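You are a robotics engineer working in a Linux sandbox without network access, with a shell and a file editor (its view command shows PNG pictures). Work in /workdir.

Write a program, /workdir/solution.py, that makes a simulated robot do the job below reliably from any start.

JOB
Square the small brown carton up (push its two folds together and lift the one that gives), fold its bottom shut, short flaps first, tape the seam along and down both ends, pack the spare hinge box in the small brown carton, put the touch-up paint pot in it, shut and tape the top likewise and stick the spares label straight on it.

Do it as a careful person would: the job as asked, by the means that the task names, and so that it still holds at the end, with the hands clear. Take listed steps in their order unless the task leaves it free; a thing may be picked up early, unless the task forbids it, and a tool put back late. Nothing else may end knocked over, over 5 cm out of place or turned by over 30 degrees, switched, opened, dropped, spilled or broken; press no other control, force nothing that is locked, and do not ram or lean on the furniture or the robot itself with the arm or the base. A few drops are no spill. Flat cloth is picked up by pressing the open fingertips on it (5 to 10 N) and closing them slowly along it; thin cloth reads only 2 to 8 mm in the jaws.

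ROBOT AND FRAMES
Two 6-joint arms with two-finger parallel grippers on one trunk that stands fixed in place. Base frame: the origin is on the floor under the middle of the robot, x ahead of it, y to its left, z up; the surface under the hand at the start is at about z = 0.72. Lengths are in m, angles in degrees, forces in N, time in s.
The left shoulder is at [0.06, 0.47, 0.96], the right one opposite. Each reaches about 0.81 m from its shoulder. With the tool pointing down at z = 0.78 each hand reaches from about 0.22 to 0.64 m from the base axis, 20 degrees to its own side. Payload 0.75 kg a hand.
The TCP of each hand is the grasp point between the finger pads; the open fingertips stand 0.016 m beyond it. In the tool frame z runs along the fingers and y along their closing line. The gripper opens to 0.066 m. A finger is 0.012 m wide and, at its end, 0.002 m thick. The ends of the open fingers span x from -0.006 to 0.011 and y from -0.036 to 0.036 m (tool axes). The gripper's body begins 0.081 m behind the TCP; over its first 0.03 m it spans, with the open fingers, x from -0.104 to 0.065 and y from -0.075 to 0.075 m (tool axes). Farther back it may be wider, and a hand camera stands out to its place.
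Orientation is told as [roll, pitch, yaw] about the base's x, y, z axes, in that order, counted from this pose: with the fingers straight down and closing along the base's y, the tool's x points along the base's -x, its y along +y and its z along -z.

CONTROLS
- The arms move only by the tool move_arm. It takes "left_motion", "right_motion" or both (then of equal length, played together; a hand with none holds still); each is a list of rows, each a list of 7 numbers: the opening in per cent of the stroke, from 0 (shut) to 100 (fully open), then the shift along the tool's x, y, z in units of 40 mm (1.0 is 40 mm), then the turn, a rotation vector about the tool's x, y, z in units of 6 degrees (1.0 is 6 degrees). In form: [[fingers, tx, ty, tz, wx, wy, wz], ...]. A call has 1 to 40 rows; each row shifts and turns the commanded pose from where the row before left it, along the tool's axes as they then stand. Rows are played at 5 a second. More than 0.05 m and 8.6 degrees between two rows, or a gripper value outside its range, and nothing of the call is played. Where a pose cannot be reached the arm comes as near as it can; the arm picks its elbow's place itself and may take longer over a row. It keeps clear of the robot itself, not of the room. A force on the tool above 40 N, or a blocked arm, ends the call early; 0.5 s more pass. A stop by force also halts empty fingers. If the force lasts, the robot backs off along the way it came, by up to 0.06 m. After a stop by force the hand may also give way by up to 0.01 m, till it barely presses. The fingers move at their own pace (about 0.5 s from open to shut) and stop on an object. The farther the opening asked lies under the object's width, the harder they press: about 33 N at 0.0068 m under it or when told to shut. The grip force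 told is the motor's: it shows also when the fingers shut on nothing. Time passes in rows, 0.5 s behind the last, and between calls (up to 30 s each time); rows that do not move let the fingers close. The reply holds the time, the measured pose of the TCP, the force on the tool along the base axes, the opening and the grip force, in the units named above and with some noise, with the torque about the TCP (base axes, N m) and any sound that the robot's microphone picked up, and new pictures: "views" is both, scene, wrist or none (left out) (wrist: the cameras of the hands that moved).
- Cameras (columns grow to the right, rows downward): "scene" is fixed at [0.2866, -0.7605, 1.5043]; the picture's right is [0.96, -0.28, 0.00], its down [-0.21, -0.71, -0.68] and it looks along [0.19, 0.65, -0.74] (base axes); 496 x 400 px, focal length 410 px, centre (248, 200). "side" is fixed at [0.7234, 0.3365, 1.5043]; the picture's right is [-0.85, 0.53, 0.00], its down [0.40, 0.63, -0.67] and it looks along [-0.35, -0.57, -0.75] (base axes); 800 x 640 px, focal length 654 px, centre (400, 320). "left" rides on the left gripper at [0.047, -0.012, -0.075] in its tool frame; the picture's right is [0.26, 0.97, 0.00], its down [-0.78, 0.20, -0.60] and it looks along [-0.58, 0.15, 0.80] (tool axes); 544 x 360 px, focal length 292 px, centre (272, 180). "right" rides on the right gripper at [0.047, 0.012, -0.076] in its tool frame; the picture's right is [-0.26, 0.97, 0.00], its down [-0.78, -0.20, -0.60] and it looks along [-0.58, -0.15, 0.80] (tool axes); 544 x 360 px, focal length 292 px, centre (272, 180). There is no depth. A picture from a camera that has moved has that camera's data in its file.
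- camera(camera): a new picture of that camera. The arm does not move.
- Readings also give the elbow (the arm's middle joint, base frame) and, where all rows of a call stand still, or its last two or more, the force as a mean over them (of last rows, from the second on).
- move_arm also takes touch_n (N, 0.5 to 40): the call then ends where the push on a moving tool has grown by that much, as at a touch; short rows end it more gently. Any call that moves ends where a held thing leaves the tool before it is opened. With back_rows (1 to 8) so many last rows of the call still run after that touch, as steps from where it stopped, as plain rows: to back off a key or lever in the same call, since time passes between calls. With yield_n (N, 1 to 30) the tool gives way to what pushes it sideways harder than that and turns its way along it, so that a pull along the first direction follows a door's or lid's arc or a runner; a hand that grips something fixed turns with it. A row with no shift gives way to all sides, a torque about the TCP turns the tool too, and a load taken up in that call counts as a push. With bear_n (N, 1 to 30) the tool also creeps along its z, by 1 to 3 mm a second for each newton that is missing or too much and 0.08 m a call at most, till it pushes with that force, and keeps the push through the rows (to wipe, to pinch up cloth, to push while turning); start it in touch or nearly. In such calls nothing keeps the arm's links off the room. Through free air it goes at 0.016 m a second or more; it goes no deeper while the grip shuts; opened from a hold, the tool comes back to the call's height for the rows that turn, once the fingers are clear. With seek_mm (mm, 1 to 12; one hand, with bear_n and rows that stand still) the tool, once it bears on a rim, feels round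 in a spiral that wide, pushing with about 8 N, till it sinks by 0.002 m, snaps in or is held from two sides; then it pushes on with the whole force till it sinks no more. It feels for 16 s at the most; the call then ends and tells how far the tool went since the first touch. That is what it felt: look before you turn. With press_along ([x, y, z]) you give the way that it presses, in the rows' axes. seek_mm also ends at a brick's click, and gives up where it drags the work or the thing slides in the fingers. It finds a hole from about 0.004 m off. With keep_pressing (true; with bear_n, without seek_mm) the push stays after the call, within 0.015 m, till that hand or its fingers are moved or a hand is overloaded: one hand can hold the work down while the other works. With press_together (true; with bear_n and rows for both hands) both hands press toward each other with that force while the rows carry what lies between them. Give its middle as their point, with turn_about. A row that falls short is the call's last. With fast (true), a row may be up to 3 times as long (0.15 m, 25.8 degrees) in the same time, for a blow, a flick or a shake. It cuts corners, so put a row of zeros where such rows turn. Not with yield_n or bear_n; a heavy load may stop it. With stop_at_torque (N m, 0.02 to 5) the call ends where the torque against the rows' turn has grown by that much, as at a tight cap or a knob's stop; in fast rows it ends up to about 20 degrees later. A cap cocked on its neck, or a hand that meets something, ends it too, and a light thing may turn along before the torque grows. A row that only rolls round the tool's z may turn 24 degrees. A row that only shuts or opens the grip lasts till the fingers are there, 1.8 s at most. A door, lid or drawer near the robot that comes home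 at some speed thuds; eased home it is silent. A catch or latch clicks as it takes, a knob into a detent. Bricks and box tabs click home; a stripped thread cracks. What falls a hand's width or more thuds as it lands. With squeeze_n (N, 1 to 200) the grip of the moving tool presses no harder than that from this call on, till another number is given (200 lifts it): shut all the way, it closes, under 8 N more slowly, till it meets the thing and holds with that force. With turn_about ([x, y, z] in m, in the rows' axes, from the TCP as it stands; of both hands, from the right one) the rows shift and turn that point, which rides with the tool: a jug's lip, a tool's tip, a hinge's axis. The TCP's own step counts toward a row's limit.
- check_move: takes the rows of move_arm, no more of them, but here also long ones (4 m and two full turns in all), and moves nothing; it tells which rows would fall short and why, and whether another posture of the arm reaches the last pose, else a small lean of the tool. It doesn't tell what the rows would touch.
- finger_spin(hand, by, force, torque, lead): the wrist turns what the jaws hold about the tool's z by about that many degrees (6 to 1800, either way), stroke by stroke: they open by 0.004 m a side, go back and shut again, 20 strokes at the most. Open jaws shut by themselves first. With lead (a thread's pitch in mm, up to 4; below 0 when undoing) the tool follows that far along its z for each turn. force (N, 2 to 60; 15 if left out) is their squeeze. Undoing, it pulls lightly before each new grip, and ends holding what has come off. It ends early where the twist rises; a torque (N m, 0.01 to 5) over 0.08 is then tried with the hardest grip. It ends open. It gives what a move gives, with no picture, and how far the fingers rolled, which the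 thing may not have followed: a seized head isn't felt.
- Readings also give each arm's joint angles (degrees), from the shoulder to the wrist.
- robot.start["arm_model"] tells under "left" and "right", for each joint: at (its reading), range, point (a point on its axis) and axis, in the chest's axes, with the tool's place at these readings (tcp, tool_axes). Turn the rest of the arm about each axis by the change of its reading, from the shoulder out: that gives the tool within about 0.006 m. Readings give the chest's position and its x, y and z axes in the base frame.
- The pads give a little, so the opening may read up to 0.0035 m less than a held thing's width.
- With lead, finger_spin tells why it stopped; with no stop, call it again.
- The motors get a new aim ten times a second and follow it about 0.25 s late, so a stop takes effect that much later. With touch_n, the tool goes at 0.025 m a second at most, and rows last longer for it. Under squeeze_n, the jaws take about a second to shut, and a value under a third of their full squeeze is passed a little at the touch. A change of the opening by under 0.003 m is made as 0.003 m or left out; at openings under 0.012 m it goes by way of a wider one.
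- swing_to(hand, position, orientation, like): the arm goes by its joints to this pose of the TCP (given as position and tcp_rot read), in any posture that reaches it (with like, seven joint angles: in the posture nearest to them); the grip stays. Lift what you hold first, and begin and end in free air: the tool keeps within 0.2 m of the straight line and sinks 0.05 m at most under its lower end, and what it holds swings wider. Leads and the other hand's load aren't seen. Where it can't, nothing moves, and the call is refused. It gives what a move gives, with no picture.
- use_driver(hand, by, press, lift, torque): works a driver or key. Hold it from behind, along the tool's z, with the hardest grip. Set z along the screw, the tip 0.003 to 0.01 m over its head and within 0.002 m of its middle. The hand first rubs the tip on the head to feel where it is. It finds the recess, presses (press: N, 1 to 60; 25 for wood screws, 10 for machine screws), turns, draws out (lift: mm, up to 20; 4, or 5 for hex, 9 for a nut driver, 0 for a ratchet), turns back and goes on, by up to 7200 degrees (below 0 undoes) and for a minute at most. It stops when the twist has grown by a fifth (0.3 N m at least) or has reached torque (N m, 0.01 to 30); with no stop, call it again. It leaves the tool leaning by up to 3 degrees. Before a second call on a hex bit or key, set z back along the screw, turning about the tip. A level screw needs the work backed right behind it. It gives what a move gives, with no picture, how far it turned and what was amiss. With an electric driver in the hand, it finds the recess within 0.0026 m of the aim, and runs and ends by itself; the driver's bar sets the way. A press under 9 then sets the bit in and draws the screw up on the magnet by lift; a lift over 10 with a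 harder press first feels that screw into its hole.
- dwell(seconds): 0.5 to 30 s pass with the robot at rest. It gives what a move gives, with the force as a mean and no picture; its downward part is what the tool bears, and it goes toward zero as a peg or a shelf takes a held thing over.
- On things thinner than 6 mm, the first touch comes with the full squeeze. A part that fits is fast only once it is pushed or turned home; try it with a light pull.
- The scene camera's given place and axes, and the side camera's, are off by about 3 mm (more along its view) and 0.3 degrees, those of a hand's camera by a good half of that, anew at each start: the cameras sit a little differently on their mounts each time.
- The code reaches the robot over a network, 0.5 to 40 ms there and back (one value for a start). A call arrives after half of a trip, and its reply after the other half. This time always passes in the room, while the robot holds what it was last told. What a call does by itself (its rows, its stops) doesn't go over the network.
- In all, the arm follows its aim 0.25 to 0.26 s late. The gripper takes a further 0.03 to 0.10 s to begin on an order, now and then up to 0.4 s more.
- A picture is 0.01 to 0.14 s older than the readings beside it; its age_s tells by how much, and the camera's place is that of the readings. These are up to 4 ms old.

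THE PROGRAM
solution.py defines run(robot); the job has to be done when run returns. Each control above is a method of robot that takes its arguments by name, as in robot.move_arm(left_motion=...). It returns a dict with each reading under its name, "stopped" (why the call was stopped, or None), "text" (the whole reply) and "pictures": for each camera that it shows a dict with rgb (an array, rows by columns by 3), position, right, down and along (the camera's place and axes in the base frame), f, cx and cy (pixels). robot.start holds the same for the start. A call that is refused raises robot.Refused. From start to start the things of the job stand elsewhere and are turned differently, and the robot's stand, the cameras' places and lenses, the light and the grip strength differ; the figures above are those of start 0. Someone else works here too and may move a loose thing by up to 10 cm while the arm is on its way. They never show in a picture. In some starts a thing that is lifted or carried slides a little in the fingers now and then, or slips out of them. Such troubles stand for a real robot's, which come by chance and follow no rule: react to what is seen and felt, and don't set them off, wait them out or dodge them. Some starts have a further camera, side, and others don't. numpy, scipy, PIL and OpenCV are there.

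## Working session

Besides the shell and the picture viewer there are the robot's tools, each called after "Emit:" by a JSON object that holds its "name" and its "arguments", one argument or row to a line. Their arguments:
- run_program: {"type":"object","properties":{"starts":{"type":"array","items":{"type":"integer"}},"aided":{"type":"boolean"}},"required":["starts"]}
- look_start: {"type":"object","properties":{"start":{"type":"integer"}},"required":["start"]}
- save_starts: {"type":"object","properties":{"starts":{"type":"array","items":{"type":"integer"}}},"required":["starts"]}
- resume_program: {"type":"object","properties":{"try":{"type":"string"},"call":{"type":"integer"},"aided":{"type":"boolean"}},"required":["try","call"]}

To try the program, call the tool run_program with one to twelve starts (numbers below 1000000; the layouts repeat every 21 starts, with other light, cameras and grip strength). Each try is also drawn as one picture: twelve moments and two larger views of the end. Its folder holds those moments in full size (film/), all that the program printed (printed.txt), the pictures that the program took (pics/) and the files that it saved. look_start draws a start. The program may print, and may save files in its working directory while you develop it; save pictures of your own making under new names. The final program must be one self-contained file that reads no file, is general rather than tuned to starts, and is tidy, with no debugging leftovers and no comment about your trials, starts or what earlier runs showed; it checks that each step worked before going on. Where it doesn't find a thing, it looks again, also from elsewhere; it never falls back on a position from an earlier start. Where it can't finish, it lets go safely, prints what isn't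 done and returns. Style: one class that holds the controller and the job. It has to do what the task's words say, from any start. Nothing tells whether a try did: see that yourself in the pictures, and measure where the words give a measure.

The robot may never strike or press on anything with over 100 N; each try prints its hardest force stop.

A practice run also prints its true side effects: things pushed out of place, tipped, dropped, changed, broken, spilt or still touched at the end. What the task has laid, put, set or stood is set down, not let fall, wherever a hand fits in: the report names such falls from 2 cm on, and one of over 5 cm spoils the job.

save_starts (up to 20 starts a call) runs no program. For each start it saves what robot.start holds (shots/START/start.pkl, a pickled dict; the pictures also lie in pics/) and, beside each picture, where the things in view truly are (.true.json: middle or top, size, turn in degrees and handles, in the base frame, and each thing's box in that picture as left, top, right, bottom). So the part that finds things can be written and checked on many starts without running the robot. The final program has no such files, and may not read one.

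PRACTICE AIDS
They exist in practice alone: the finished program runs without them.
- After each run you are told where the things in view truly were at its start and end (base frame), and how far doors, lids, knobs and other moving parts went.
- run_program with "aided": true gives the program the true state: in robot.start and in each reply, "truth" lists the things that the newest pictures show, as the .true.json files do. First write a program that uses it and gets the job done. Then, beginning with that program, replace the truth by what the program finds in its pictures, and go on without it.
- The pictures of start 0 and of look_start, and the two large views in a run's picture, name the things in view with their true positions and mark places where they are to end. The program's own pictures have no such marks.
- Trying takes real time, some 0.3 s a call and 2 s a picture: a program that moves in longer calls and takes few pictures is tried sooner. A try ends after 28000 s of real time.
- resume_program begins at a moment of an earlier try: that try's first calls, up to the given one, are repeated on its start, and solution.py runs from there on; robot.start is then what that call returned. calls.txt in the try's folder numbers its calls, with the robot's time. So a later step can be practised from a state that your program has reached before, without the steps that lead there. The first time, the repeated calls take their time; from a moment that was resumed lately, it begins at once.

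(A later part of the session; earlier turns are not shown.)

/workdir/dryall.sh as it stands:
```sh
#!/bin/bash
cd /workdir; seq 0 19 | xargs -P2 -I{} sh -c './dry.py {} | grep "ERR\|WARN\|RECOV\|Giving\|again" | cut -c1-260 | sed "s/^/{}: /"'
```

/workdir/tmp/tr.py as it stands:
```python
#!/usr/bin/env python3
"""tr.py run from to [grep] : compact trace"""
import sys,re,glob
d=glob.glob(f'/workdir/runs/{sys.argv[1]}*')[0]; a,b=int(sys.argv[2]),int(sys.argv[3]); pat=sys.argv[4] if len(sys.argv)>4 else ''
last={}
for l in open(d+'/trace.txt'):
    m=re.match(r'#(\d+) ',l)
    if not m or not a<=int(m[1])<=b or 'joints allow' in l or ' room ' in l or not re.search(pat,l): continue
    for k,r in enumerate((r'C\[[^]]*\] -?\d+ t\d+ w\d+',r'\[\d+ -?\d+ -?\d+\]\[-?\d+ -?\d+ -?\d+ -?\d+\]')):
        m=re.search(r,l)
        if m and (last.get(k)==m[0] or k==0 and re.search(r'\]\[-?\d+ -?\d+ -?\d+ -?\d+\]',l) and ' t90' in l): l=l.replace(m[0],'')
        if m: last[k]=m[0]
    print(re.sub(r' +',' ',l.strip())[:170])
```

```bash
cd /workdir && cat src/n_find.py dev/dev.py dev/x.py mk.py
```

```text
    # ----- finding things

    def vantage(self, hand, eye, target):
        """Joint readings that put the hand's camera at eye, looking at target; or None."""
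        mount, turn = CAMERA_MOUNT[hand]
        choices = []
        for roll in range(0, 360, 15):
            R = frame(target - eye, x=rot(Z, roll) @ X) @ turn.T
            choices += [q for q in ik_all(hand, eye - R @ mount, R)
                        if joint_margin(q) > 6 and q[2] > 55 and abs(q[4]) > 15]
        choices.sort(key=lambda q: abs(q[3]) + abs(q[5]) / 2 + 60 * (q[4] < 0))
        return next((q for q in choices if self.clearance(hand, q) > 0.04), None)

    def look_at(self, target, eyes):
        """Pictures of a point: eyes {hand: [where its camera goes, from the point]}, and the scene camera's."""
        views = []
        for k in range(max(len(offsets) for offsets in eyes.values())):
            hands = []
            for hand, offsets in eyes.items():
                q = self.vantage(hand, target + offsets[k], target) if k < len(offsets) else None
                if q is not None:
                    self.travel(**{hand: q}, grip={hand: OPEN}, rest=2)
                    hands.append(hand)
            views += [self.look(name) for name in hands + ['scene'] * (k == 0)]
        return views

    def look_around(self, hands):
        """Pictures of the whole table from high up."""
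        eyes = {hand: [vec(-0.17, side * 0.1, 0.42), vec(-0.03, side * 0.24, 0.38)]
                for hand, side in zip(HANDS, (1, -1)) if hand in hands}
        return [view for y in (0.1, -0.2, -0.5) for view in self.look_at(vec(0.47, y, TABLE), eyes)]

    def see_all(self):
        """Calibrates the arms and cameras, and finds the flat carton and the other things."""
        views = self.survey()
        self.calibrate(views)
        for more in range(3):
            views += self.look_around(HANDS) if more else []
            missing = [] if self.find_flat_carton(views) else ['carton']
            for name in sorted(set(SHAPES) - set(self.things)):
                place = self.fit_thing(name, views, everywhere=True)
                if place is not None:
                    self.note(name, place)
                elif name != 'leaflet' or not more:
                    missing.append(name)
            if not missing:
                return
        raise Mishap('not to be seen: ' + ', '.join(missing))

    def find_flat_carton(self, views):
        """Finds the flat carton, and shifts the calibrated frame up or down until it lies on the table."""
        def shape(x):
            return posed(carton_shape(lying_panels(x[:3], self.shear)), (Z * (x[3] + 0.0012), np.eye(3)))

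        x = fit(views, shape, (*ALL_OVER[0], 0, 0), (*ALL_OVER[1], 48, 0), (0.012, 0.012, 4, 0.006))[0]
        x, quality = fit(views, shape, x, (0.006, 0.006, 1, 0.008), (0.003, 0.003, 1, 0.002))
        if quality < 0.13:
            return False
        down = -Z * x[3] * 1000
        for hand in HANDS:
            self.error[hand][12:15] += down
        self.error['scene'][:3] += down @ next(view['R0'] for view in views if view['name'] == 'scene')
        for view in views:
            self.placed(view)
        self.place = x[:3]
        self.note_carton()
        return True

    def fit_thing(self, name, views, everywhere=False, clear=0.19):
        """Where a thing shows in some pictures, near where it was or anywhere on the table; or None."""
        first, later, step = TURNED[name]
        guess, spans = (((*ALL_OVER[0], -90), (*ALL_OVER[1], first)) if everywhere
                        else (self.things[name], (*MOVED, later)))
        place, quality = fit(views, lambda place: shape_at(name, place), guess, spans, (0.012, 0.012, step))
        return place if quality > clear else None

    def find(self, name, hand):
        """Looks for a thing from above where it was last seen, and failing that all over the table."""
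        target, side = at(self.things[name], height=0.03), 1 if hand == 'left' else -1
        views = self.look_at(target, {hand: [vec(-0.1, 0, 0.3), vec(-0.02, side * 0.16, 0.27)]})
        place = self.fit_thing(name, views)
        if place is None:
            place = self.fit_thing(name, views + self.look_around([hand]), everywhere=True)
        if place is None:
            raise Unseen(f'the {name} is not to be seen')
        self.note(name, place)
        return place

    def still_there(self, name, hand):
        """A last look before a grasp. Where that is unclear, the thing has to be found at the same place again."""
        place, doubted = self.things[name], self.doubted
        quality = fit([self.look(hand)], lambda x: shape_at(name, x), place, (0.008, 0.008, 0), (0.004, 0.004, 2))[1]
        self.doubted = None if quality > 0.23 else place
        return quality > 0.23 or doubted is not None and norm(at(place) - at(doubted)) < 0.008

    def fit_carton(self, views, spans):
        """The carton's place and shear within spans of its last place, and how well it shows there."""
        def shape(x):
            return carton_shape(lying_panels(x[:3], x[3]) if self.lying else standing_panels(x[:3], self.rim, self.flaps, x[3]))
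        shear, span, step = (52, 50, 5) if self.lying else (90, 12, 6)
        return fit(views, shape, (*self.place, shear), (*spans, span), (0.012, 0.012, 4, step))

    def see_carton(self, *hands, eyes=SIDE_EYES):
        """Looks at the carton with the free hands: its place, its shear and its flaps."""
        self.note_carton()
        target = at(self.place, 0, -0.06 * cosd(self.shear) if self.lying else 0, self.height() * 0.6)
        views = self.look_at(target, {hand: eyes[hand][:None if len(hands) < 2 else -1] for hand in hands})
        near, wide = self.fit_carton(views, (0.024, 0.024, 8)), self.fit_carton(views, (*MOVED, 24))
        x, quality = wide if wide[1] > 1.25 * near[1] else near
        if quality < (0.22 if self.lying else 0.15):
            views += self.look_around(hands)
            x, quality = self.fit_carton(views, (0.24, 0.3, 48 if self.lying else 88))
            if quality < 0.1:
                raise Unseen('the carton is not to be seen')
        self.place, self.shear, self.views = x[:3], x[3], views
        for k in range(0 if self.lying else 4):
            if k % 2 == 0 or self.flaps[k] < 85 or self.flaps[::2].max() < 20:
                fold, quality = flap_fold(views, self.place, self.rim, self.flaps, self.shear, k)
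                if quality > 0.2 and (k % 2 or self.flaps[k] < 85) or quality > 0.24 and fold < 62:
                    self.flaps[k] = fold
        self.note_carton()
        for name in {'box', 'pot', 'gun'} & set(self.blocks):
            place = self.fit_thing(name, views, clear=0.22)
            if place is not None and norm(at(place) - at(self.things[name])) > 0.02:
                self.note(name, place)

    def is_at(self, place, distance, turn, along=None):
        """Whether the carton is near a place; along its heading, it may be allowed another distance."""
        off = rot(Z, -place[2]) @ (at(self.place) - at(place))
        return norm(off / (along or distance, distance, 1)) < 1 and abs(self.place[2] - place[2]) < turn

    def height(self):
        """The height of the carton's highest edge above the table."""
        if self.lying:
            return SHORT * sind(self.shear) + 2 * CARD
        return self.rim + CARD + FLAP * max(0.0, cosd(self.flaps).max())

    def note_carton(self):
        """Enters the carton among the obstacles."""
        height = self.height()
        if self.lying:
            skew = SHORT * cosd(self.shear)
            middle, size = at(self.place, 0, -skew / 2, height / 2), (WALL + 2 * FLAP, LONG + abs(skew), height)
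        else:
            middle, size = at(self.place, 0, 0, height / 2), (LONG + 2 * CARD, SHORT + 2 * CARD, height)
        self.blocks['carton'] = [block(middle, size, self.place[2])]

    def note(self, name, place):
        """Enters a thing's place, and the thing among the obstacles."""
        self.things[name] = place
        self.blocks[name] = [block(at(place, *middle), size, place[2]) for middle, size in BULK[name]]

    def gap(self, balls):
        """The least gap between some balls and the robot's stand or the things, the carton aside."""
        return gap_to_blocks(np.vstack(balls), FIXTURES[1:] + self.obstacles('carton'))

    def roomiest(self, best, bulk, xs, ys, headings, spare_reach=None):
        """The place near the best one, give or take xs, ys and headings, where the balls bulk(place) have room
        and the elbows have spare_reach(place) degrees to spare."""
        def merit(place):
            gaps = [self.gap([balls]) for balls in bulk(place)] + ([spare_reach(place) / 1000] if spare_reach else [])
            gaps = np.minimum(gaps, 0.02)
            return gaps.min() + 0.3 * gaps.mean() - 0.04 * norm((place - best) * vec(1, 1, 0.003))
        return max((best + step for step in itertools.product(xs, ys, headings)), key=merit)


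import pickle, base64, traceback, copy, time
np.set_printoptions(precision=3,suppress=True,linewidth=200)
NAMES=dict(box='spare hinge box',pot='touch-up paint pot',gun='red tape gun',feeder='spares label',leaflet='carton leaflet')
def I(v,k=1): return '['+' '.join(str(int(round(x*k))) for x in v)+']'
def PL(p): return I((p[0]*1000,p[1]*1000,*p[2:]))
QS=[]
_fit,_flap_fold,_tape_shows=fit,flap_fold,tape_shows
def fit(*a,**k):
    r=_fit(*a,**k); QS.append(r[1]); return r
FF=[]
def flap_fold(*a):
    r=_flap_fold(*a); FF.append(f'{a[-1]}:{r[0]}/{r[1]*100:.0f}'); return r
SO=[]
def tape_shows(*a):
    r=_tape_shows(*a); SO.append(r); return r
class Dev(Job):
    def __init__(s,robot):
        s.T={}; s.n=0; s.states={}; s.shots=[]; s.trace=open('trace.txt','w'); s.dry=type(robot).__name__=='R'; s.stage=0
        Job.__init__(s,robot)
        if STATE: s.__dict__.update(pickle.loads(base64.b64decode(STATE)))
        s.truth(robot.start); s.aided=bool(robot.start.get('truth'))
    def note_(s,*a,loud=False):
        print(f'#{s.n}',*a,file=s.trace,flush=True)
        if loud: print(f'#{s.n}',*a)
    def truth(s,r):
        for t in r.get('truth') or []: s.T[t['name'].replace('small brown carton','C')]=t
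    def snap(s): s.states[s.n]=pickle.dumps({k:v for k,v in s.__dict__.items() if k not in('robot','reply','states','views','shots','trace','dry','aided')})
    def where(s,n=1):
        f=[f for f in traceback.extract_stack() if f.name not in('call','play','move','shift','travel','swing','settle','fingers','look','where','look_at','<listcomp>','see_carton','roll_to','fit_thing','let_go','take_route','send')]
        return ' '.join(f'{g.name}:{g.lineno}' for g in f[-n:])
    def call(s,control,**kw):
        r=Job.call(s,control,**kw); s.n+=1; s.truth(r)
        if r['stopped']: s.note_('STOP',s.where(),r['stopped'][:90],loud='fold_short' not in s.where() or 'left the tool' not in r['stopped'])
        for l in r['text'].split('\n'):
            if 'joints allow' in l: pass
            elif l.split(':')[0] not in KNOWN and not l.startswith(('left_','right_','stopped')):
                s.note_('TEXT',s.where(),l[:140],loud='rip' not in l and 'snap' not in l)
        if control=='move_arm' and not s.dry:
            e=lambda h:h[0].upper()+I(s.pose(h)[0]-s.aim(h)[0],1000)+I(s.force(h)) if h+'_motion' in kw else ''
            s.note_(s.where(),s.brief(),*map(e,HANDS),s.extra())
        s.snap(); return r
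    def roomiest(s,best,bulk,*a):
        p=Job.roomiest(s,best,bulk,*a); f=traceback.extract_stack()[-2]; s.note_('room',f.name,PL(p),I([s.gap([b]) for b in bulk(p)],1000)); return p
    def brief(s):
        T=s.T; C=T.get('C')
        if not C or 'C left wall' not in T: return ''
        return f"C{I(C['centre'],1000)} {C['yaw']:.0f} t{C['tilt']:.0f} w{T['C left wall']['now']:.0f}"
    def play(s,*a,**k):
        ok=Job.play(s,*a,**k); s.snap()
        if s.dry:
            for h,qs in a[0].items():
                if len(qs) and min(q[2] for q in qs)<52 and 'survey' not in s.where(): print('WARN q3',h,round(min(q[2] for q in qs)),s.where())
        return ok
    def persist(s,step,*a):
        s.stage+=1; s.note_('STEP',step.__name__,*a,f"t={s.reply['time_s']:.0f}"); return Job.persist(s,step,*a)
    def recover(s):
        import sys
        s.note_('RECOVER',[f'{f.name}:{f.lineno}' for f in traceback.extract_tb(sys.exc_info()[2])[1:]],s.brief(),loud=True)
        if s.dry: raise RuntimeError('dry mishap')
        Job.recover(s)
    def keep(s,kind,views,**more):
        if s.dry: return
        V=[{k:(cv2.imencode('.png',v[k])[1] if k in('rgb','free') else v[k]) for k in v if k!='features' and k[0]!='edges'} for v in views]
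        st={k:copy.deepcopy(s.__dict__.get(k)) for k in('place','shear','lying','rim','flaps','things','error')}
        s.shots.append(dict(kind=kind,n=s.n,views=V,T=copy.deepcopy(s.T),state=st,**more))
    def true_thing(s,name):
        t=s.T[NAMES[name]]; p=vec(*t['centre'][:2],t['yaw']); return moved(p,.036,.009) if name=='gun' else p
    def thing_err(s,name,place):
        if NAMES[name] not in s.T: return np.zeros(3)
        e=place-s.true_thing(name); e[2]=wrap(e[2],dict(box=180,pot=1).get(name,360)); return e
    def true_carton(s):
        T=s.T; C=T['C']; shear=T['C left wall']['now']
        if C['tilt']<30 or C['tilt']>150: return dict(lying=True,place=vec(*C['centre'][:2],wrap(C['yaw']+90)),shear=shear)
        g=lambda k:vec(*T['C '+k]['centre']); l,r=g('left wall'),g('right wall'); m=(l+r)/2
        a=(r-l)*vec(1,1,0); sign=1 if a[0]-a[1]>0 else -1; a=a*sign
        up='bottom' if g('back bottom flap')[2]>g('back top flap')[2] else 'top'
        side=lambda k:(g('back wall')-m)@np.cross(Z,a)>0
        order=['back' if not side(0) else 'front','left' if sign>0 else 'right','back' if side(0) else 'front','right' if sign>0 else 'left']
        return dict(lying=False,place=vec(*m[:2],heading(a)),shear=shear,rim=HIGH_RIM if m[2]>.82 else LOW_RIM,flaps=vec(*[T[f'C {k} {up} flap']['now'] for k in order]))
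    def calibrate(s,views):
        n=Job.calibrate(s,views); s.keep('survey',views); s.note_('cal',n,*[s.error[h][6:12].round(1) for h in HANDS]); return n
    def see_all(s):
        if s.dry:
            s.survey(); s.__dict__.update(s.true_carton()); s.note_carton()
            for n in NAMES:
                if NAMES[n] in s.T: s.note(n,s.true_thing(n))
            return
        Job.see_all(s); s.snap()
        if s.aided: s.note_('all',PL(s.place-s.true_carton()['place']),*[n+PL(s.thing_err(n,p)) for n,p in sorted(s.things.items())],loud=True)
    def find_flat_carton(s,views):
        z=s.error['left'][14]; ok=Job.find_flat_carton(s,views); s.note_('level',round(s.error['left'][14]-z,1),I(QS,100)); return ok
    def fit_carton(s,views,spans):
        if s.dry: return vec(*s.place,s.shear),1
        if spans[0]<.03 or spans[0]>.2: s.keep('carton',views)
        x,q=Job.fit_carton(s,views,spans); s.cq=s.__dict__.get('cq',[])[-2:]+[q]; return x,q
    def see_carton(s,*hands,**k):
        guess=s.place; s.cq=[]; FF.clear(); Job.see_carton(s,*hands,**k); s.snap()
        if s.dry: return
        out=['see',s.where(),PL(s.place),round(s.shear),'off',PL(s.place-guess),'q',I(s.cq,100),*FF]; loud=False
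        if s.aided:
            t=s.true_carton(); e=s.place-t['place']; out+=['err',PL(e),round(t['shear']),I(t.get('flaps',[]))]
            loud=norm(e[:2])>.012 or abs(e[2])>3 or (s.lying and abs(s.shear-t['shear'])>4) or len(s.cq)>2 or norm((s.place-guess)[:2])>.03
            if not s.lying and not t['lying'] and np.abs(np.minimum(s.flaps,90)-np.minimum(t['flaps'],90)).max()>10: loud=True
        s.note_(*out,loud=loud)
    def fit_thing(s,name,views,everywhere=False,clear=.19):
        if s.dry: return s.things[name]
        if clear<.2 and len(views)!=17: s.keep(name,views)
        p=Job.fit_thing(s,name,views,everywhere,clear); e=s.thing_err(name,p) if p is not None else None
        moved=name in s.things and norm(s.thing_err(name,s.things[name])[:2])>.025
        if clear<.2 or p is not None or moved:
            s.note_('thing',s.where(),name,f'q{QS[-1]*100:.0f}',None if p is None else 'err'+PL(e),'MOVED'*int(moved),
                loud=moved or (clear<.2 if p is None else norm(e[:2])>.013 or abs(e[2])>5))
        return p
    def still_there(s,name,hand):
        if s.dry: return True
        ok=Job.still_there(s,name,hand); s.note_('still',name,round(QS[-1],2),PL(s.thing_err(name,s.things[name])),loud=QS[-1]<.26); return ok
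    def pose(s,hand): return s.aim(hand) if s.dry and s.held['right']=='gun' and hand in s.goal else Job.pose(s,hand)
    def true_in_hand(s):
        g=s.T['red tape gun']; ce=vec(*g['centre']); hd=vec(*g['handles'][0]); p,R=s.pose('right'); v=-R[:,1]
        u=unit(ce-hd-v*.017); v=unit(v-u*(u@v)); return compose(inverse((p,R)),(ce+u*.036+v*.009,np.column_stack([u,v,np.cross(u,v)])))
    def hold_gun(s,in_hand):
        if not s.held['right'] and not s.dry: s.keep('gun closed',[s.look('right')],in_hand=s.true_in_hand() if s.aided else None,got=in_hand)
        Job.hold_gun(s,in_hand)
    def see_gun_in_hand(s):
        if s.dry:
            import os
            s.hold_gun(compose((np.zeros(3),rot(Y,float(os.environ.get('DROOP',0)))),inverse(GUN_GRASP))); return
        V=[s.look(n) for n in ('right','left','scene')]; h=s.true_in_hand() if s.aided else None
        s.keep('gun held',V,in_hand=h,tool=s.pose('right')); Job.see_gun_in_hand(s); s.snap()
        f=lambda h:I(inverse(h)[0],1000)+f' {np.degrees(np.arcsin(h[1][2,0])):.1f}'
        s.note_('gun in hand',f(s.in_hand),*(['true',f(h),'roller err',I(h[1].T@(s.in_hand[0]+s.in_hand[1]@ROLLER-h[0]-h[1]@ROLLER),1000)] if s.aided else []),loud='tape_seam' in s.where(2))
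    def taped_at(s,along):
        ok=Job.taped_at(s,along); s.note_('tape',along,round(SO[-1],2),loud=not ok and not s.dry); return ok or s.dry
    def label_in(s,views,pose,k):
        if s.dry: return 0,.19
        if not s.label_laid: s.keep('label held',views)
        r=Job.label_in(views,pose,k); s.note_('label',round(r[0],1),round(r[1],2),s.extra() if s.label_laid else '',loud=s.label_laid); return r
    def span(s):
        d=Job.span(s); s.note_('span',round(d*1000)); return d+(.1 if s.dry and 'pinch' in s.where(2) else 0)
    def extra(s):
        if s.lying or 'C right wall' not in s.T: return ''
        try: t=s.true_carton()
        except KeyError: return ''
        if t['lying']: return ''
        out=PL(t['place'])+I(t['flaps']); loc=lambda p:I(rot(Z,-t['place'][2])@(p-at(t['place'],height=t['rim']+.0022)),1000)
        if s.held.get('right')=='gun':
            h=s.true_in_hand(); ce,Rg=compose(s.pose('right'),h)
            out+=' roller'+loc(ce+Rg@ROLLER)+f' GAM{np.degrees(np.arcsin(h[1][2,0])):.0f} m'+I(s.roller(),1000)+f" F{s.pushing('right',-axes(s.place)[0]):.1f}"
        elif s.held.get('right'):
            g=s.T[NAMES[s.held['right']]]; ce=vec(*g['centre']); p,R=s.pose('right'); out+=' at'+loc(ce)+' inhand'+I(R.T@(ce-p),1000)+f" t{g['tilt']}"
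        if s.held.get('left') or 'label' in s.way_back:
            g=s.T['spares label']; ce=vec(*g['centre']); p,R=s.pose('left'); out+=' label'+loc(ce)+' inhand'+I(R.T@(ce-p),1000)+f" y{g['yaw']} t{g['tilt']}"
        return out
KNOWN={'stops so far','time_s','chest position','chest axes','taken'}
def run(robot):
    c=Dev(robot)
    try: experiment(c)
    except Exception as e: print('ERROR',[f'{f.name}:{f.lineno}' for f in traceback.extract_tb(e.__traceback__)[1:]],repr(e))
    if not c.dry: pickle.dump(c.states,open('states.pkl','wb')); pickle.dump(c.shots,open('shots.pkl','wb'))
    c.trace.close()
def experiment(c):
    if STATE:
        skip=[c.stage-1]; persist=c.persist; c.see_all=lambda:None; c.stage=0
        def later(*a):
            if skip[0]>0: skip[0]-=1; c.stage+=1
            else: persist(*a)
        Dev.persist_,Dev.persist=Dev.persist,lambda s,*a:later(*a); persist=lambda *a:Dev.persist_(c,*a); del c.see_all; Dev.see_all=lambda s:None
    c.work()
#!/usr/bin/env python3
"""mk.py exp1.py [exp2.py ...] [@try:call]  -> solution.py (dev build)"""
import sys,glob,pickle,base64
src=''.join(open(f).read() for f in sorted(glob.glob('/workdir/src/[a-y]_*.py')))
state=None; files=[]
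for a in sys.argv[1:]:
    if a[0]=='@':
        t,n=a[1:].split(':'); d=glob.glob(f'/workdir/runs/{t}*')[0]
        state=base64.b64encode(pickle.load(open(d+'/states.pkl','rb'))[int(n)]).decode(); print(d)
    else: files.append(a)
out=src+f'\nSTATE={state!r}\n'+open('/workdir/dev/dev.py').read()+''.join(open(f).read() for f in files)
compile(out,'solution.py','exec'); open('/workdir/solution.py','w').write(out)
```

```bash
cd /workdir && ./mk.py dev/x.py && time ./dryall.sh
```

```text
real	3m4.984s
user	6m2.242s
sys	0m4.911s
```

Emit:
{"name": "run_program", "arguments": {
  "starts": [4,6,0],
  "aided": true
}}

```text
start 4: the program ran to its end; ended at 1182 s after 636 calls; force stops 0; side effects: none; picture: runs/078_start4/film.png
truly, at the start (base frame, m): small brown carton middle [0.385, -0.038, 0.722], turned -92.0 degrees; spare hinge box middle [0.443, -0.416, 0.741], turned 110.0 degrees; small brown carton inside top [0.34, -0.036, 0.808], turned -92.0 degrees; touch-up paint pot middle [0.538, -0.431, 0.748], turned -97.0 degrees; spares label middle [0.533, 0.148, 0.795], turned -72.0 degrees; small brown carton left wall middle [0.386, -0.003, 0.729], turned to 2.0 degrees (shut 90.0, open 0.0); small brown carton left bottom flap middle [0.296, 0.001, 0.729], turned to 0.0 degrees (shut 90.0, open 0.0); small brown carton back wall middle [0.378, -0.208, 0.732], turned to 178.0 degrees (shut 90.0, open 0.0); small brown carton back bottom flap middle [0.285, -0.204, 0.732], turned to 0.0 degrees (shut 90.0, open 0.0); small brown carton front bottom flap middle [0.291, -0.034, 0.722], turned to 0.0 degrees (shut 90.0, open 0.0); small brown carton back top flap middle [0.472, -0.211, 0.732], turned to 0.0 degrees (shut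 90.0, open 0.0); small brown carton left top flap middle [0.476, -0.006, 0.729], turned to 0.0 degrees (shut 90.0, open 0.0); small brown carton front top flap middle [0.478, -0.041, 0.722], turned to 0.0 degrees (shut 90.0, open 0.0); label feeder middle [0.558, 0.156, 0.757], turned -72.0 degrees; red tape gun middle [0.445, -0.571, 0.749], turned 3.0 degrees; carton leaflet middle [0.739, -0.175, 0.853], turned -106.0 degrees
truly, at the end (base frame, m): small brown carton middle [0.334, -0.166, 0.772], turned 146.0 degrees; spare hinge box middle [0.36, -0.124, 0.744], turned 57.0 degrees; small brown carton inside top [0.383, -0.094, 0.728], turned 146.0 degrees; touch-up paint pot middle [0.406, -0.056, 0.751], turned -113.0 degrees; spares label middle [0.403, -0.059, 0.825], turned -124.0 degrees; small brown carton front top flap middle [0.358, -0.13, 0.823], turned to 90.3 degrees (shut 90.0, open 0.0); small brown carton left top flap middle [0.445, -0.138, 0.813], turned to 97.9 degrees (shut 90.0, open 0.0)
truly, parts that move: small brown carton left wall turns from 90 (shut) to 0 (open) degrees: 2 at the start, 2 to 135 on the way, 87.7 at the end; small brown carton left bottom flap turns from 90 (shut) to 0 (open) degrees: 0 at the start, 0 to 170.6 on the way, 99.1 at the end; small brown carton back wall turns from 90 (shut) to 0 (open) degrees: 178 at the start, 45 to 178 on the way, 92.3 at the end; small brown carton back bottom flap turns from 90 (shut) to 0 (open) degrees: 0 at the start, -2.7 to 90.5 on the way, 90 at the end; small brown carton front bottom flap turns from 90 (shut) to 0 (open) degrees: 0 at the start, -1.4 to 90.6 on the way, 90 at the end; small brown carton back top flap turns from 90 (shut) to 0 (open) degrees: 0 at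 the start, -2.4 to 90.6 on the way, 90.6 at the end; small brown carton left top flap turns from 90 (shut) to 0 (open) degrees: 0 at the start, 0 to 167.4 on the way, 97.9 at the end; small brown carton front top flap turns from 90 (shut) to 0 (open) degrees: 0 at the start, -0.4 to 90.5 on the way, 90.3 at the end
#25 all [0 -1 0] box[2 0 1] feeder[2 2 0] gun[2 0 0] leaflet[3 1 0] pot[1 -1 0]
#201 gun in hand [-82 -24 -10] 50.6 true [-83 -24 -7] 51.6 roller err [-1 -1 7]
#248 tape -0.24 0.31
#271 gun in hand [-83 -24 -8] 51.9 true [-84 -24 -4] 53.2 roller err [-2 -2 9]
Going on after a mishap: the fingers have missed the pot.
#396 RECOVER ['pack:1967', 'pick_up:1950'] C[360 -173 772] 175 t90 w88
#406 thing recover:2090 pot q11 None MOVED
#411 thing find:1211 pot q31 err[1 -1 0] MOVED
#517 gun in hand [-91 -24 -8] 51.6 true [-93 -24 -5] 52.4 roller err [-2 -2 6]
#630 label 1.0 0.3 [380 -92 -34][90 102 91 98] label[0 40 0] inhand[-184 81 230] y-124.0 t1
The carton is packed, taped and labelled.

start 6: the program ran to its end; ended at 989 s after 531 calls; force stops 0; side effects: none; picture: runs/078_start6/film.png
truly, at the start (base frame, m): small brown carton middle [0.452, -0.046, 0.722], turned -85.0 degrees; spare hinge box middle [0.46, -0.405, 0.741], turned -77.0 degrees; small brown carton inside top [0.407, -0.05, 0.808], turned -85.0 degrees; touch-up paint pot middle [0.595, -0.399, 0.748], turned -89.0 degrees; spares label middle [0.578, 0.16, 0.795], turned -94.0 degrees; small brown carton left bottom flap middle [0.359, -0.018, 0.729], turned to 0.0 degrees (shut 90.0, open 0.0); small brown carton left wall middle [0.449, -0.011, 0.729], turned to 2.0 degrees (shut 90.0, open 0.0); small brown carton front bottom flap middle [0.358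, -0.054, 0.722], turned to 0.0 degrees (shut 90.0, open 0.0); small brown carton back bottom flap middle [0.372, -0.223, 0.732], turned to 0.0 degrees (shut 90.0, open 0.0); small brown carton right bottom flap middle [0.379, -0.258, 0.725], turned to -0.0 degrees (shut 90.0, open 0.0); small brown carton left top flap middle [0.538, -0.003, 0.729], turned to 0.0 degrees (shut 90.0, open 0.0); small brown carton back wall middle [0.466, -0.215, 0.732], turned to 178.0 degrees (shut 90.0, open 0.0); small brown carton right wall middle [0.469, -0.25, 0.725], turned to 2.0 degrees (shut 90.0, open 0.0); small brown carton front top flap middle [0.545, -0.038, 0.722], turned to 0.0 degrees (shut 90.0, open 0.0); label feeder middle [0.604, 0.158, 0.757], turned -94.0 degrees; small brown carton back top flap middle [0.559, -0.207, 0.732], turned to 0.0 degrees (shut 90.0, open 0.0)
truly, at the end (base frame, m): small brown carton middle [0.339, -0.16, 0.772], turned 146.0 degrees; spare hinge box middle [0.365, -0.123, 0.744], turned -124.0 degrees; small brown carton inside top [0.388, -0.088, 0.728], turned 146.0 degrees; touch-up paint pot middle [0.408, -0.056, 0.751], turned -123.0 degrees; spares label middle [0.409, -0.058, 0.824], turned -124.0 degrees; small brown carton front top flap middle [0.363, -0.124, 0.823], turned to 90.4 degrees (shut 90.0, open 0.0); small brown carton left top flap middle [0.451, -0.132, 0.814], turned to 97.4 degrees (shut 90.0, open 0.0)
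truly, parts that move: small brown carton left bottom flap turns from 90 (shut) to 0 (open) degrees: 0 at the start, 0 to 170.3 on the way, 99.1 at the end; small brown carton left wall turns from 90 (shut) to 0 (open) degrees: 2 at the start, 2 to 135 on the way, 88.4 at the end; small brown carton front bottom flap turns from 90 (shut) to 0 (open) degrees: 0 at the start, -3 to 90.7 on the way, 90 at the end; small brown carton back bottom flap turns from 90 (shut) to 0 (open) degrees: 0 at the start, -2.5 to 90.6 on the way, 90 at the end; small brown carton right bottom flap turns from 90 (shut) to 0 (open) degrees: -0 at the start, -0.5 to 169.8 on the way, 95.8 at the end; small brown carton left top flap turns from 90 (shut) to 0 (open) degrees: 0 at the start, -0.9 to 166.4 on the way, 97.4 at the end; small brown carton back wall turns from 90 (shut) to 0 (open) degrees: 178 at the start, 45 to 178 on the way, 91.6 at the end; small brown carton right wall turns from 90 (shut) to 0 (open) degrees: 2 at the start, 2 to 135 on the way, 88.4 at the end
#25 all [-1 -3 0] box[-3 -2 0] feeder[2 -4 0] gun[-2 -1 0] leaflet[1 -5 0] pot[-2 -4 0]
#196 gun in hand [-82 -26 -8] 52.0 true [-82 -28 -3] 52.3 roller err [1 -2 6]
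#288 still box 0.26 [-2 -3 0]
#417 gun in hand [-83 -27 -5] 38.0 true [-81 -27 1] 39.7 roller err [2 0 11]
#525 label 0.9 0.24 [386 -87 -34][90 102 91 97] label[3 37 -1] inhand[-165 86 240] y-124.0 t1
The carton is packed, taped and labelled.

start 0: the program ran to its end; ended at 814 s after 465 calls; force stops 0; side effects: spare paint was dropped, not set down; touch-up paint pot was let fall 15 cm into its place; picture: runs/078_start0/film.png
truly, at the start (base frame, m): small brown carton middle [0.407, -0.115, 0.722], turned -96.0 degrees; spare hinge box middle [0.418, -0.448, 0.741], turned 14.0 degrees; small brown carton inside top [0.363, -0.11, 0.808], turned -96.0 degrees; touch-up paint pot middle [0.558, -0.436, 0.748], turned -112.0 degrees; spares label middle [0.467, 0.099, 0.795], turned -81.0 degrees; small brown carton left bottom flap middle [0.322, -0.07, 0.729], turned to 0.0 degrees (shut 90.0, open 0.0); small brown carton front bottom flap middle [0.314, -0.105, 0.722], turned to 0.0 degrees (shut 90.0, open 0.0); small brown carton left wall middle [0.411, -0.08, 0.729], turned to 2.0 degrees (shut 90.0, open 0.0); small brown carton back wall middle [0.389, -0.284, 0.732], turned to 178.0 degrees (shut 90.0, open 0.0); small brown carton right wall middle [0.385, -0.319, 0.725], turned to 2.0 degrees (shut 90.0, open 0.0); small brown carton back bottom flap middle [0.296, -0.274, 0.732], turned to 0.0 degrees (shut 90.0, open 0.0); small brown carton right bottom flap middle [0.296, -0.309, 0.725], turned to -0.0 degrees (shut 90.0, open 0.0); label feeder middle [0.493, 0.104, 0.757], turned -81.0 degrees; small brown carton back top flap middle [0.482, -0.294, 0.732], turned to 0.0 degrees (shut 90.0, open 0.0); small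 brown carton left top flap middle [0.5, -0.089, 0.729], turned to 0.0 degrees (shut 90.0, open 0.0); small brown carton front top flap middle [0.501, -0.125, 0.722], turned to 0.0 degrees (shut 90.0, open 0.0)
truly, at the end (base frame, m): small brown carton middle [0.351, -0.17, 0.772], turned -168.0 degrees; spare hinge box middle [0.338, -0.125, 0.745], turned -78.0 degrees; small brown carton inside top [0.333, -0.085, 0.728], turned -168.0 degrees; touch-up paint pot middle [0.477, -0.314, 0.746], turned -114.0 degrees; spares label middle [0.467, 0.099, 0.795], turned -81.0 degrees; small brown carton front top flap middle [0.351, -0.17, 0.866], turned to 0.3 degrees (shut 90.0, open 0.0); small brown carton right top flap middle [0.212, -0.112, 0.862], turned to -0.0 degrees (shut 90.0, open 0.0)
truly, parts that move: small brown carton left bottom flap turns from 90 (shut) to 0 (open) degrees: 0 at the start, 0 to 171.3 on the way, 100.6 at the end; small brown carton front bottom flap turns from 90 (shut) to 0 (open) degrees: 0 at the start, -2.2 to 90.7 on the way, 90.5 at the end; small brown carton left wall turns from 90 (shut) to 0 (open) degrees: 2 at the start, 2 to 135 on the way, 88.2 at the end; small brown carton back wall turns from 90 (shut) to 0 (open) degrees: 178 at the start, 45 to 178 on the way, 91.8 at the end; small brown carton right wall turns from 90 (shut) to 0 (open) degrees: 2 at the start, 2 to 135 on the way, 88.2 at the end; small brown carton back bottom flap turns from 90 (shut) to 0 (open) degrees: 0 at the start, -1.5 to 90.6 on the way, 90.4 at the end; small brown carton right bottom flap turns from 90 (shut) to 0 (open) degrees: -0 at the start, -0.1 to 169 on the way, 94.9 at the end; small brown carton back top flap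 turns from 90 (shut) to 0 (open) degrees: 0 at the start, -1.6 to 3.8 on the way, 0.5 at the end
#25 all [2 0 0] box[2 2 0] feeder[5 1 -1] gun[3 2 -1] leaflet[4 2 0] pot[2 1 0]
#186 thing fold_long_flaps:1669 gun q24 err[3 2 -45] 
#210 gun in hand [-84 -25 -7] 51.2 true [-86 -24 -7] 51.4 roller err [-1 1 1]
#342 STOP pack:1970 stopped in row 8 (right hand): the held thing left the tool; the commanded pose is now the
#342 TEXT pack:1970 heard: thud
Going on after a mishap: the pot has slipped out of the fingers.
#342 RECOVER ['pack:1970', 'travel:1052', 'take_route:1039', 'play:2191', 'play:933', 'take_stop:795'] C[351 -170 772] -168 t90 w88
#352 thing recover:2090 pot q7 None MOVED
#357 thing find:1211 pot q6 None MOVED
#372 thing find:1213 pot q5 None MOVED
Going on after a mishap: the pot is not to be seen.
#372 RECOVER ['pack:1967', 'pick_up:1931', 'find:1215'] C[351 -170 772] -168 t90 w88
#381 thing recover:2090 pot q7 None MOVED
#386 thing find:1211 pot q6 None MOVED
#401 thing find:1213 pot q5 None MOVED
Going on after a mishap: the pot is not to be seen.
#401 RECOVER ['pack:1967', 'pick_up:1931', 'find:1215'] C[351 -170 772] -168 t90 w88
#410 thing recover:2090 pot q8 None MOVED
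#415 thing find:1211 pot q6 None MOVED
#430 thing find:1213 pot q7 None MOVED
Going on after a mishap: the pot is not to be seen.
#430 RECOVER ['pack:1967', 'pick_up:1931', 'find:1215'] C[351 -170 772] -168 t90 w88
#439 thing recover:2090 pot q7 None MOVED
#444 thing find:1211 pot q5 None MOVED
#459 thing find:1213 pot q7 None MOVED
Giving up: the pot is not to be seen.
Not done: packing the paint pot.
Not done: shutting and taping its top.
Not done: sticking the label on.
Not done: putting the tape gun back.
```

```bash
cd /workdir && cat src/s_pack.py && python3 tmp/tr.py 078_start0 325 345
```

```text
    # ----- packing

    def pick_up(self, name, height, like):
        """Takes the box or the pot with the right hand, in a posture near to like."""
        place, choices = self.find(name, 'right'), []
        towards = (place[2], place[2] + 180) if name == 'box' else (90, -90)
        for toward, (tilt, above) in itertools.product(towards, ((28, 28), (23, 15), (33, 45))):
            grasp, over = ((at(place, height=height + up), leaning(rot(Z, toward) @ X, lean))
                           for up, lean in ((0, tilt), (0.1, above)))
            way = [backed(shifted((grasp[0], over[1]), Z * 0.02), 0.08), grasp, over]
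            choices += [(min(self.room('right', q, way[1:]), 12) + 200 * min(self.clearance('right', q), 0.02)
                         - abs(tilt - 28) / 2 - np.abs(q[3:] - like[3:]).max() / 100, q, way)
                        for q in ik_all('right', *way[0])]
        if not choices:
            raise Mishap(f'the {name} is out of reach')
        _, q, way = max(choices, key=lambda choice: choice[0])
        self.travel(right=self.solve('right', way[0], q), grip=dict(right=OPEN), rest=2)
        if not self.still_there(name, 'right'):
            raise Mishap(f'the {name} has been moved')
        self.move(0.6, right=way[1])
        self.settle('right')
        self.fingers(right=SHUT, squeeze_n=15)
        if not 0.046 < self.opening('right') < 0.056:
            raise Mishap(f'the fingers have missed the {name}')
        self.held['right'], self.way_back[name] = name, way[:0:-1]
        del self.blocks[name]
        self.move(0.6, right=way[2])

    def pack(self, name):
        """Sets the box down on the right of the carton's floor, or the pot on the left: there the short
        flaps pass them."""
        side, height = (-1, 0.039) if name == 'box' else (1, 0.05)
        steps = (list(zip((0.005, 0.015, 0.036, 0.038), (10, 17, 28, 28))) if name == 'box'
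                 else list(zip((0.015, 0.02, 0.042, 0.044), (28,) * 4)))

        def way_in():
            return [(at(self.place, 0, side * across, height + up), leaning(-axes(self.place)[1] * side, tilt))
                    for (across, tilt), up in zip(steps, (0.22, 0.165, 0.09, 0.006))]

        if name in self.things and not self.held['right']:
            self.pick_up(name, height, self.posture('right', way_in()))
        if self.held['right']:
            self.carried['right'] = np.array([(0, 0, 0.02, 0.055)])
            self.travel(right=way_in(), speed=0.8)
            self.settle('right')
            if self.opening('right') < 0.04:
                raise Mishap(f'the {self.release("right")} has slipped out of the fingers')
            self.things.pop(name, None)
            self.move(0.4, right=way_in()[1:])
            self.release('right')
            self.fingers(right=OPEN, squeeze_n=200)
            self.move(0.6, right=way_in()[2::-1])
            self.see_carton(*HANDS)

    # ----- the label

    def nipping(self, point, along, tilt):
        """The left fingers, one above the other, on the end of a label that runs off along a direction."""
        return fingertip(point, frame(along * cosd(tilt) - Z * sind(tilt), x=np.cross(Z, along) * self.flip))

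    def take_label(self):
        """Peels the label off its feeder by the end that stands out."""
        place, choices = self.find('feeder', 'left'), []
        along, end = axes(place)[1], at(place, 0, -0.044, 0.078)
        for self.flip in (1, -1):
            way = [self.nipping(end + along * ahead + Z * up, along, 28) for ahead, up in
                   ((-0.05, 0.005), (0, 0), (0.002, 0.02), (0.01, 0.045), (0.025, 0.075), (0.035, 0.1), (0.03, 0.13))]
            choices += [(min(self.room('left', q, way[1:]), 20) + 100 * min(self.clearance('left', q), 0.05), q, way, self.flip)
                        for q in ik_all('left', *way[0])]
        if not choices:
            raise Mishap('the label is out of reach')
        _, q, way, self.flip = max(choices, key=lambda choice: choice[0])
        self.travel(left=self.solve('left', way[0], q), grip=dict(left=45))
        self.settle('left')
        self.move(0.3, left=way[1])
        self.settle('left')
        self.fingers(left=SHUT)
        self.held['left'], self.way_back['label'] = 'label', way[:0:-1]
        self.move(0.3, left=way[2:])
        views = self.look_at(end + along * 0.07 + Z * 0.08, dict(right=[vec(0, -0.3, 0.2), vec(0.08, -0.3, 0.25)]))
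        if self.label_in(views, (at(place, height=0.075), frame(Z, x=along)), 1)[1] > 0.2:
            self.release('left')
            raise Mishap('the label is still on its feeder')

    @staticmethod
    def label_in(views, pose, leeway):
        """How far from a pose the label is turned in some pictures, and how well it shows within some steps of it."""
        steps = vec(0.005, 0.005, 3)
        x, quality = fit(views, lambda x: posed(LABEL, compose(pose, (vec(*x[:2], 0), rot(Z, x[2])))),
                         (0, 0, 0), steps * leeway, steps, plane=pose[1].T[:2])
        return x[2], quality

    def label_pose(self, along=0.0, across=0.0, height=0.0):
        """A pose by the label's place, on the left long flap."""
        return at(self.place, along, 0.043 + across, self.rim + 0.0025 + height), rot(Z, self.place[2])

    def dab(self, along, across, height=0.0):
        toward = rot(Z, 25) @ -axes(self.place)[1]
        return fingertip(self.label_pose(along, across, height)[0], leaning(toward, 35), x=0.005)

    def lay_label(self):
        """Lays the label down in line with the seam, and lets it go once the right hand has pressed it on."""
        def laying(along, height, tilt):
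            return self.nipping(self.label_pose(along, 0, height)[0], axes(self.place)[0], tilt)

        arc = [laying(0.057 - 0.101 * cosd(rise), 0.101 * sind(rise) + 0.001, tilt)
               for rise, tilt in ((28, 15), (20, 16), (12, 20), (6, 26), (3.5, 29))]
        self.carried['left'] = np.array([(0, 0, 0.06, 0.045), (0, 0, 0.1, 0.04)])
        self.travel(left=[shifted(arc[0], Z * 0.04)] + arc, speed=0.7)
        self.settle('left')
        self.release('left')
        self.label_laid = True
        self.move(0.3, left=arc)
        self.travel(right=[self.dab(0.025, 0, 0.05), self.dab(0.025, 0), self.dab(-0.05, 0)], grip=dict(right=SHUT))
        self.move(0.4, right=self.dab(0.025, 0))
        self.move(push=dict(right=-Z * 6), rest=2)
        self.move(0.2, left=laying(-0.044, 0.01, 29), grip=dict(left=20), rest=2)
        self.move(0.2, left=laying(-0.075, 0.014, 29))
        self.move(0.5, left=laying(-0.1, 0.07, 29))
        self.withdraw('left')
        self.move(0.4, right=self.dab(0.025, 0, 0.015), push=dict(right=Z * 0))

    def stick_label(self):
        """Sticks the label on the shut top, presses it down all over and checks that it is straight."""
        if self.label_laid:
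            self.travel(right=[self.dab(0.025, 0, 0.05), self.dab(0.025, 0), self.dab(-0.05, 0)], grip=dict(right=SHUT))
        else:
            if not self.held['left']:
                self.take_label()
            self.see_carton('right')
            self.lay_label()
        for spot in ((0, 0), (-0.025, 0), (-0.047, -0.022), (-0.047, 0.022), (0.047, 0.022), (0.047, -0.022)):
            self.move(0.6, right=[self.dab(*spot, 0.015), self.dab(*spot, 0.002)])
            self.move(0.3, right=self.dab(*spot), push=dict(right=-Z * 5), rest=3)
            self.move(0.4, right=self.dab(*spot, 0.015), push=dict(right=Z * 0))
        self.shift('right', Z * 0.06)
        self.see_carton(*HANDS)
        turn, quality = self.label_in(self.views, self.label_pose(height=0.001), 4)
        if quality < 0.18:
            self.doubts.append('the label does not show on the carton')
        elif abs(turn) > 5:
            self.doubts.append(f'the label is {abs(turn):.0f} degrees askew')
#325 pack:1978 R[0 2 -2][0 2 -4] [331 -86 12][0 0 0 0]
#326 pack:1979 L[-2 -2 1][-4 6 -4]
#327 pack:1979 R[-2 1 0][5 5 4]
#330 thing pack:1979 gun q34 err[3 2 -3]
#330 thing pack:1979 pot q27 err[3 1 0]
#330 see pack:1979 [333 -85 12] 87 off [0 0 0] q [29 29] 0:1/45 1:0/18 2:1/33 3:1/24 err [2 1 0] 88 [0 0 0 0]
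#330 STEP pack pot t=632
#331 find:1210 R[1 1 0][-9 0 -2]
#334 find:1210 R[1 1 -1][-10 1 -1]
#335 thing find:1211 pot q35 err[3 1 0]
#336 pick_up:1943 R[0 2 -1][3 0 2]
#337 still pot 0.31 [3 1 0]
#338 pick_up:1946 R[-2 -1 -1][-1 -1 2]
#339 pick_up:1947 R[-1 0 -1][-1 0 2]
#340 pick_up:1948 R[1 0 -2][1 -1 1]
#341 pick_up:1953 R[1 -1 -3][1 0 -6] at[148 -392 21] inhand[10 3 18] t0
#342 STOP pack:1970 stopped in row 8 (right hand): the held thing left the tool; the commanded pose is now the
#342 TEXT pack:1970 heard: thud
#342 pack:1970 R[204 -242 -24][-6 -1 -2] at[94 -254 -79] inhand[96 81 190] t89
#342 RECOVER ['pack:1970', 'travel:1052', 'take_route:1039', 'play:2191', 'play:933', 'take_stop:795']
#343 stay:956 L[0 0 1][0 1 -4]
#344 back_off:2077 L[0 0 2][0 -1 -2]
#345 stay:956 R[1 0 1][5 1 -3]
```

View /workdir/runs/078_start0/film.png

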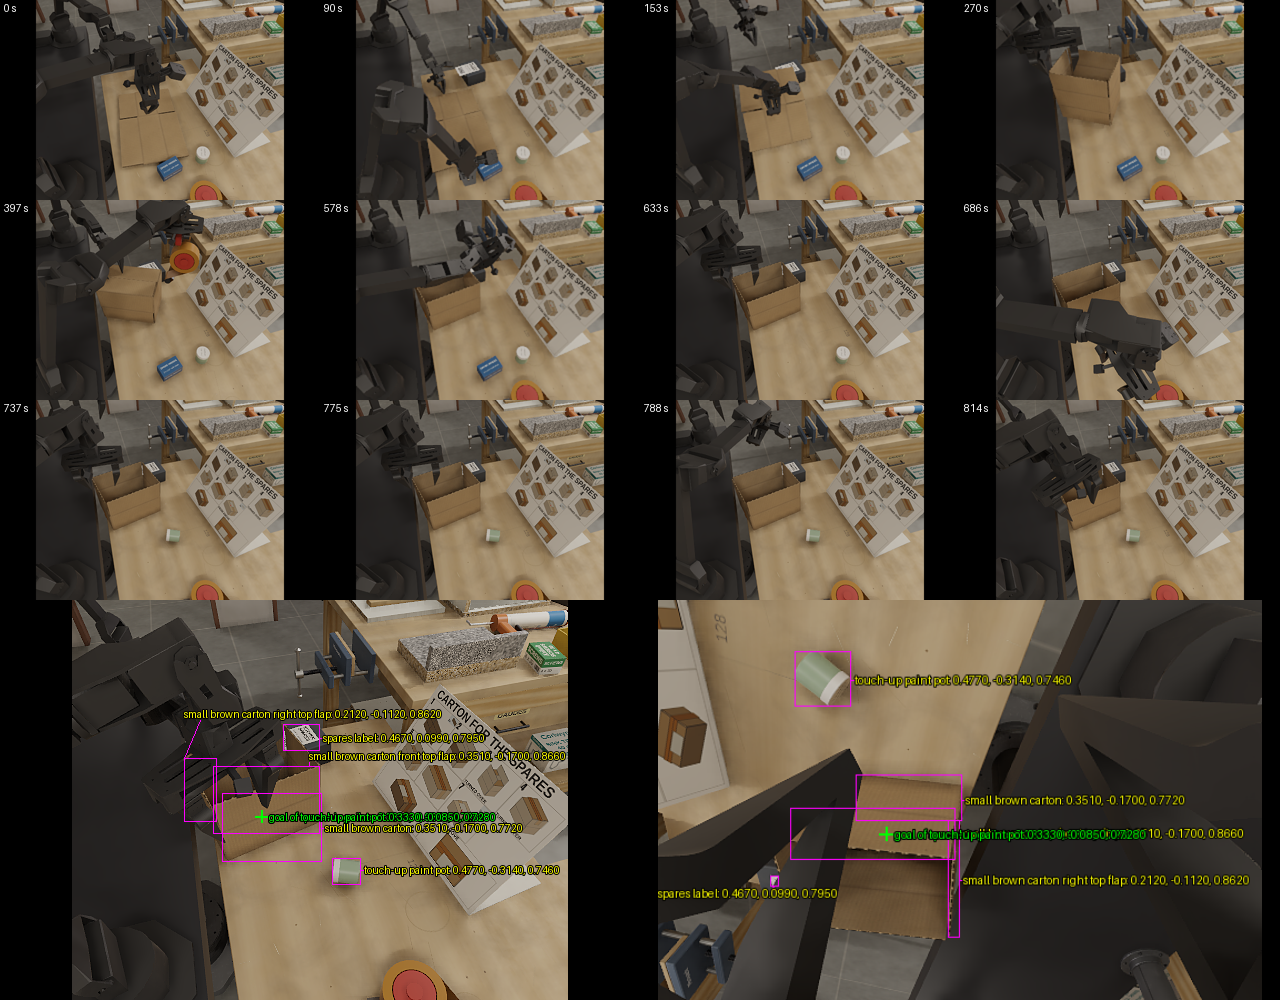

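```bash
cd /workdir
cp -r src old/src_078
```

```text
(no output)
```

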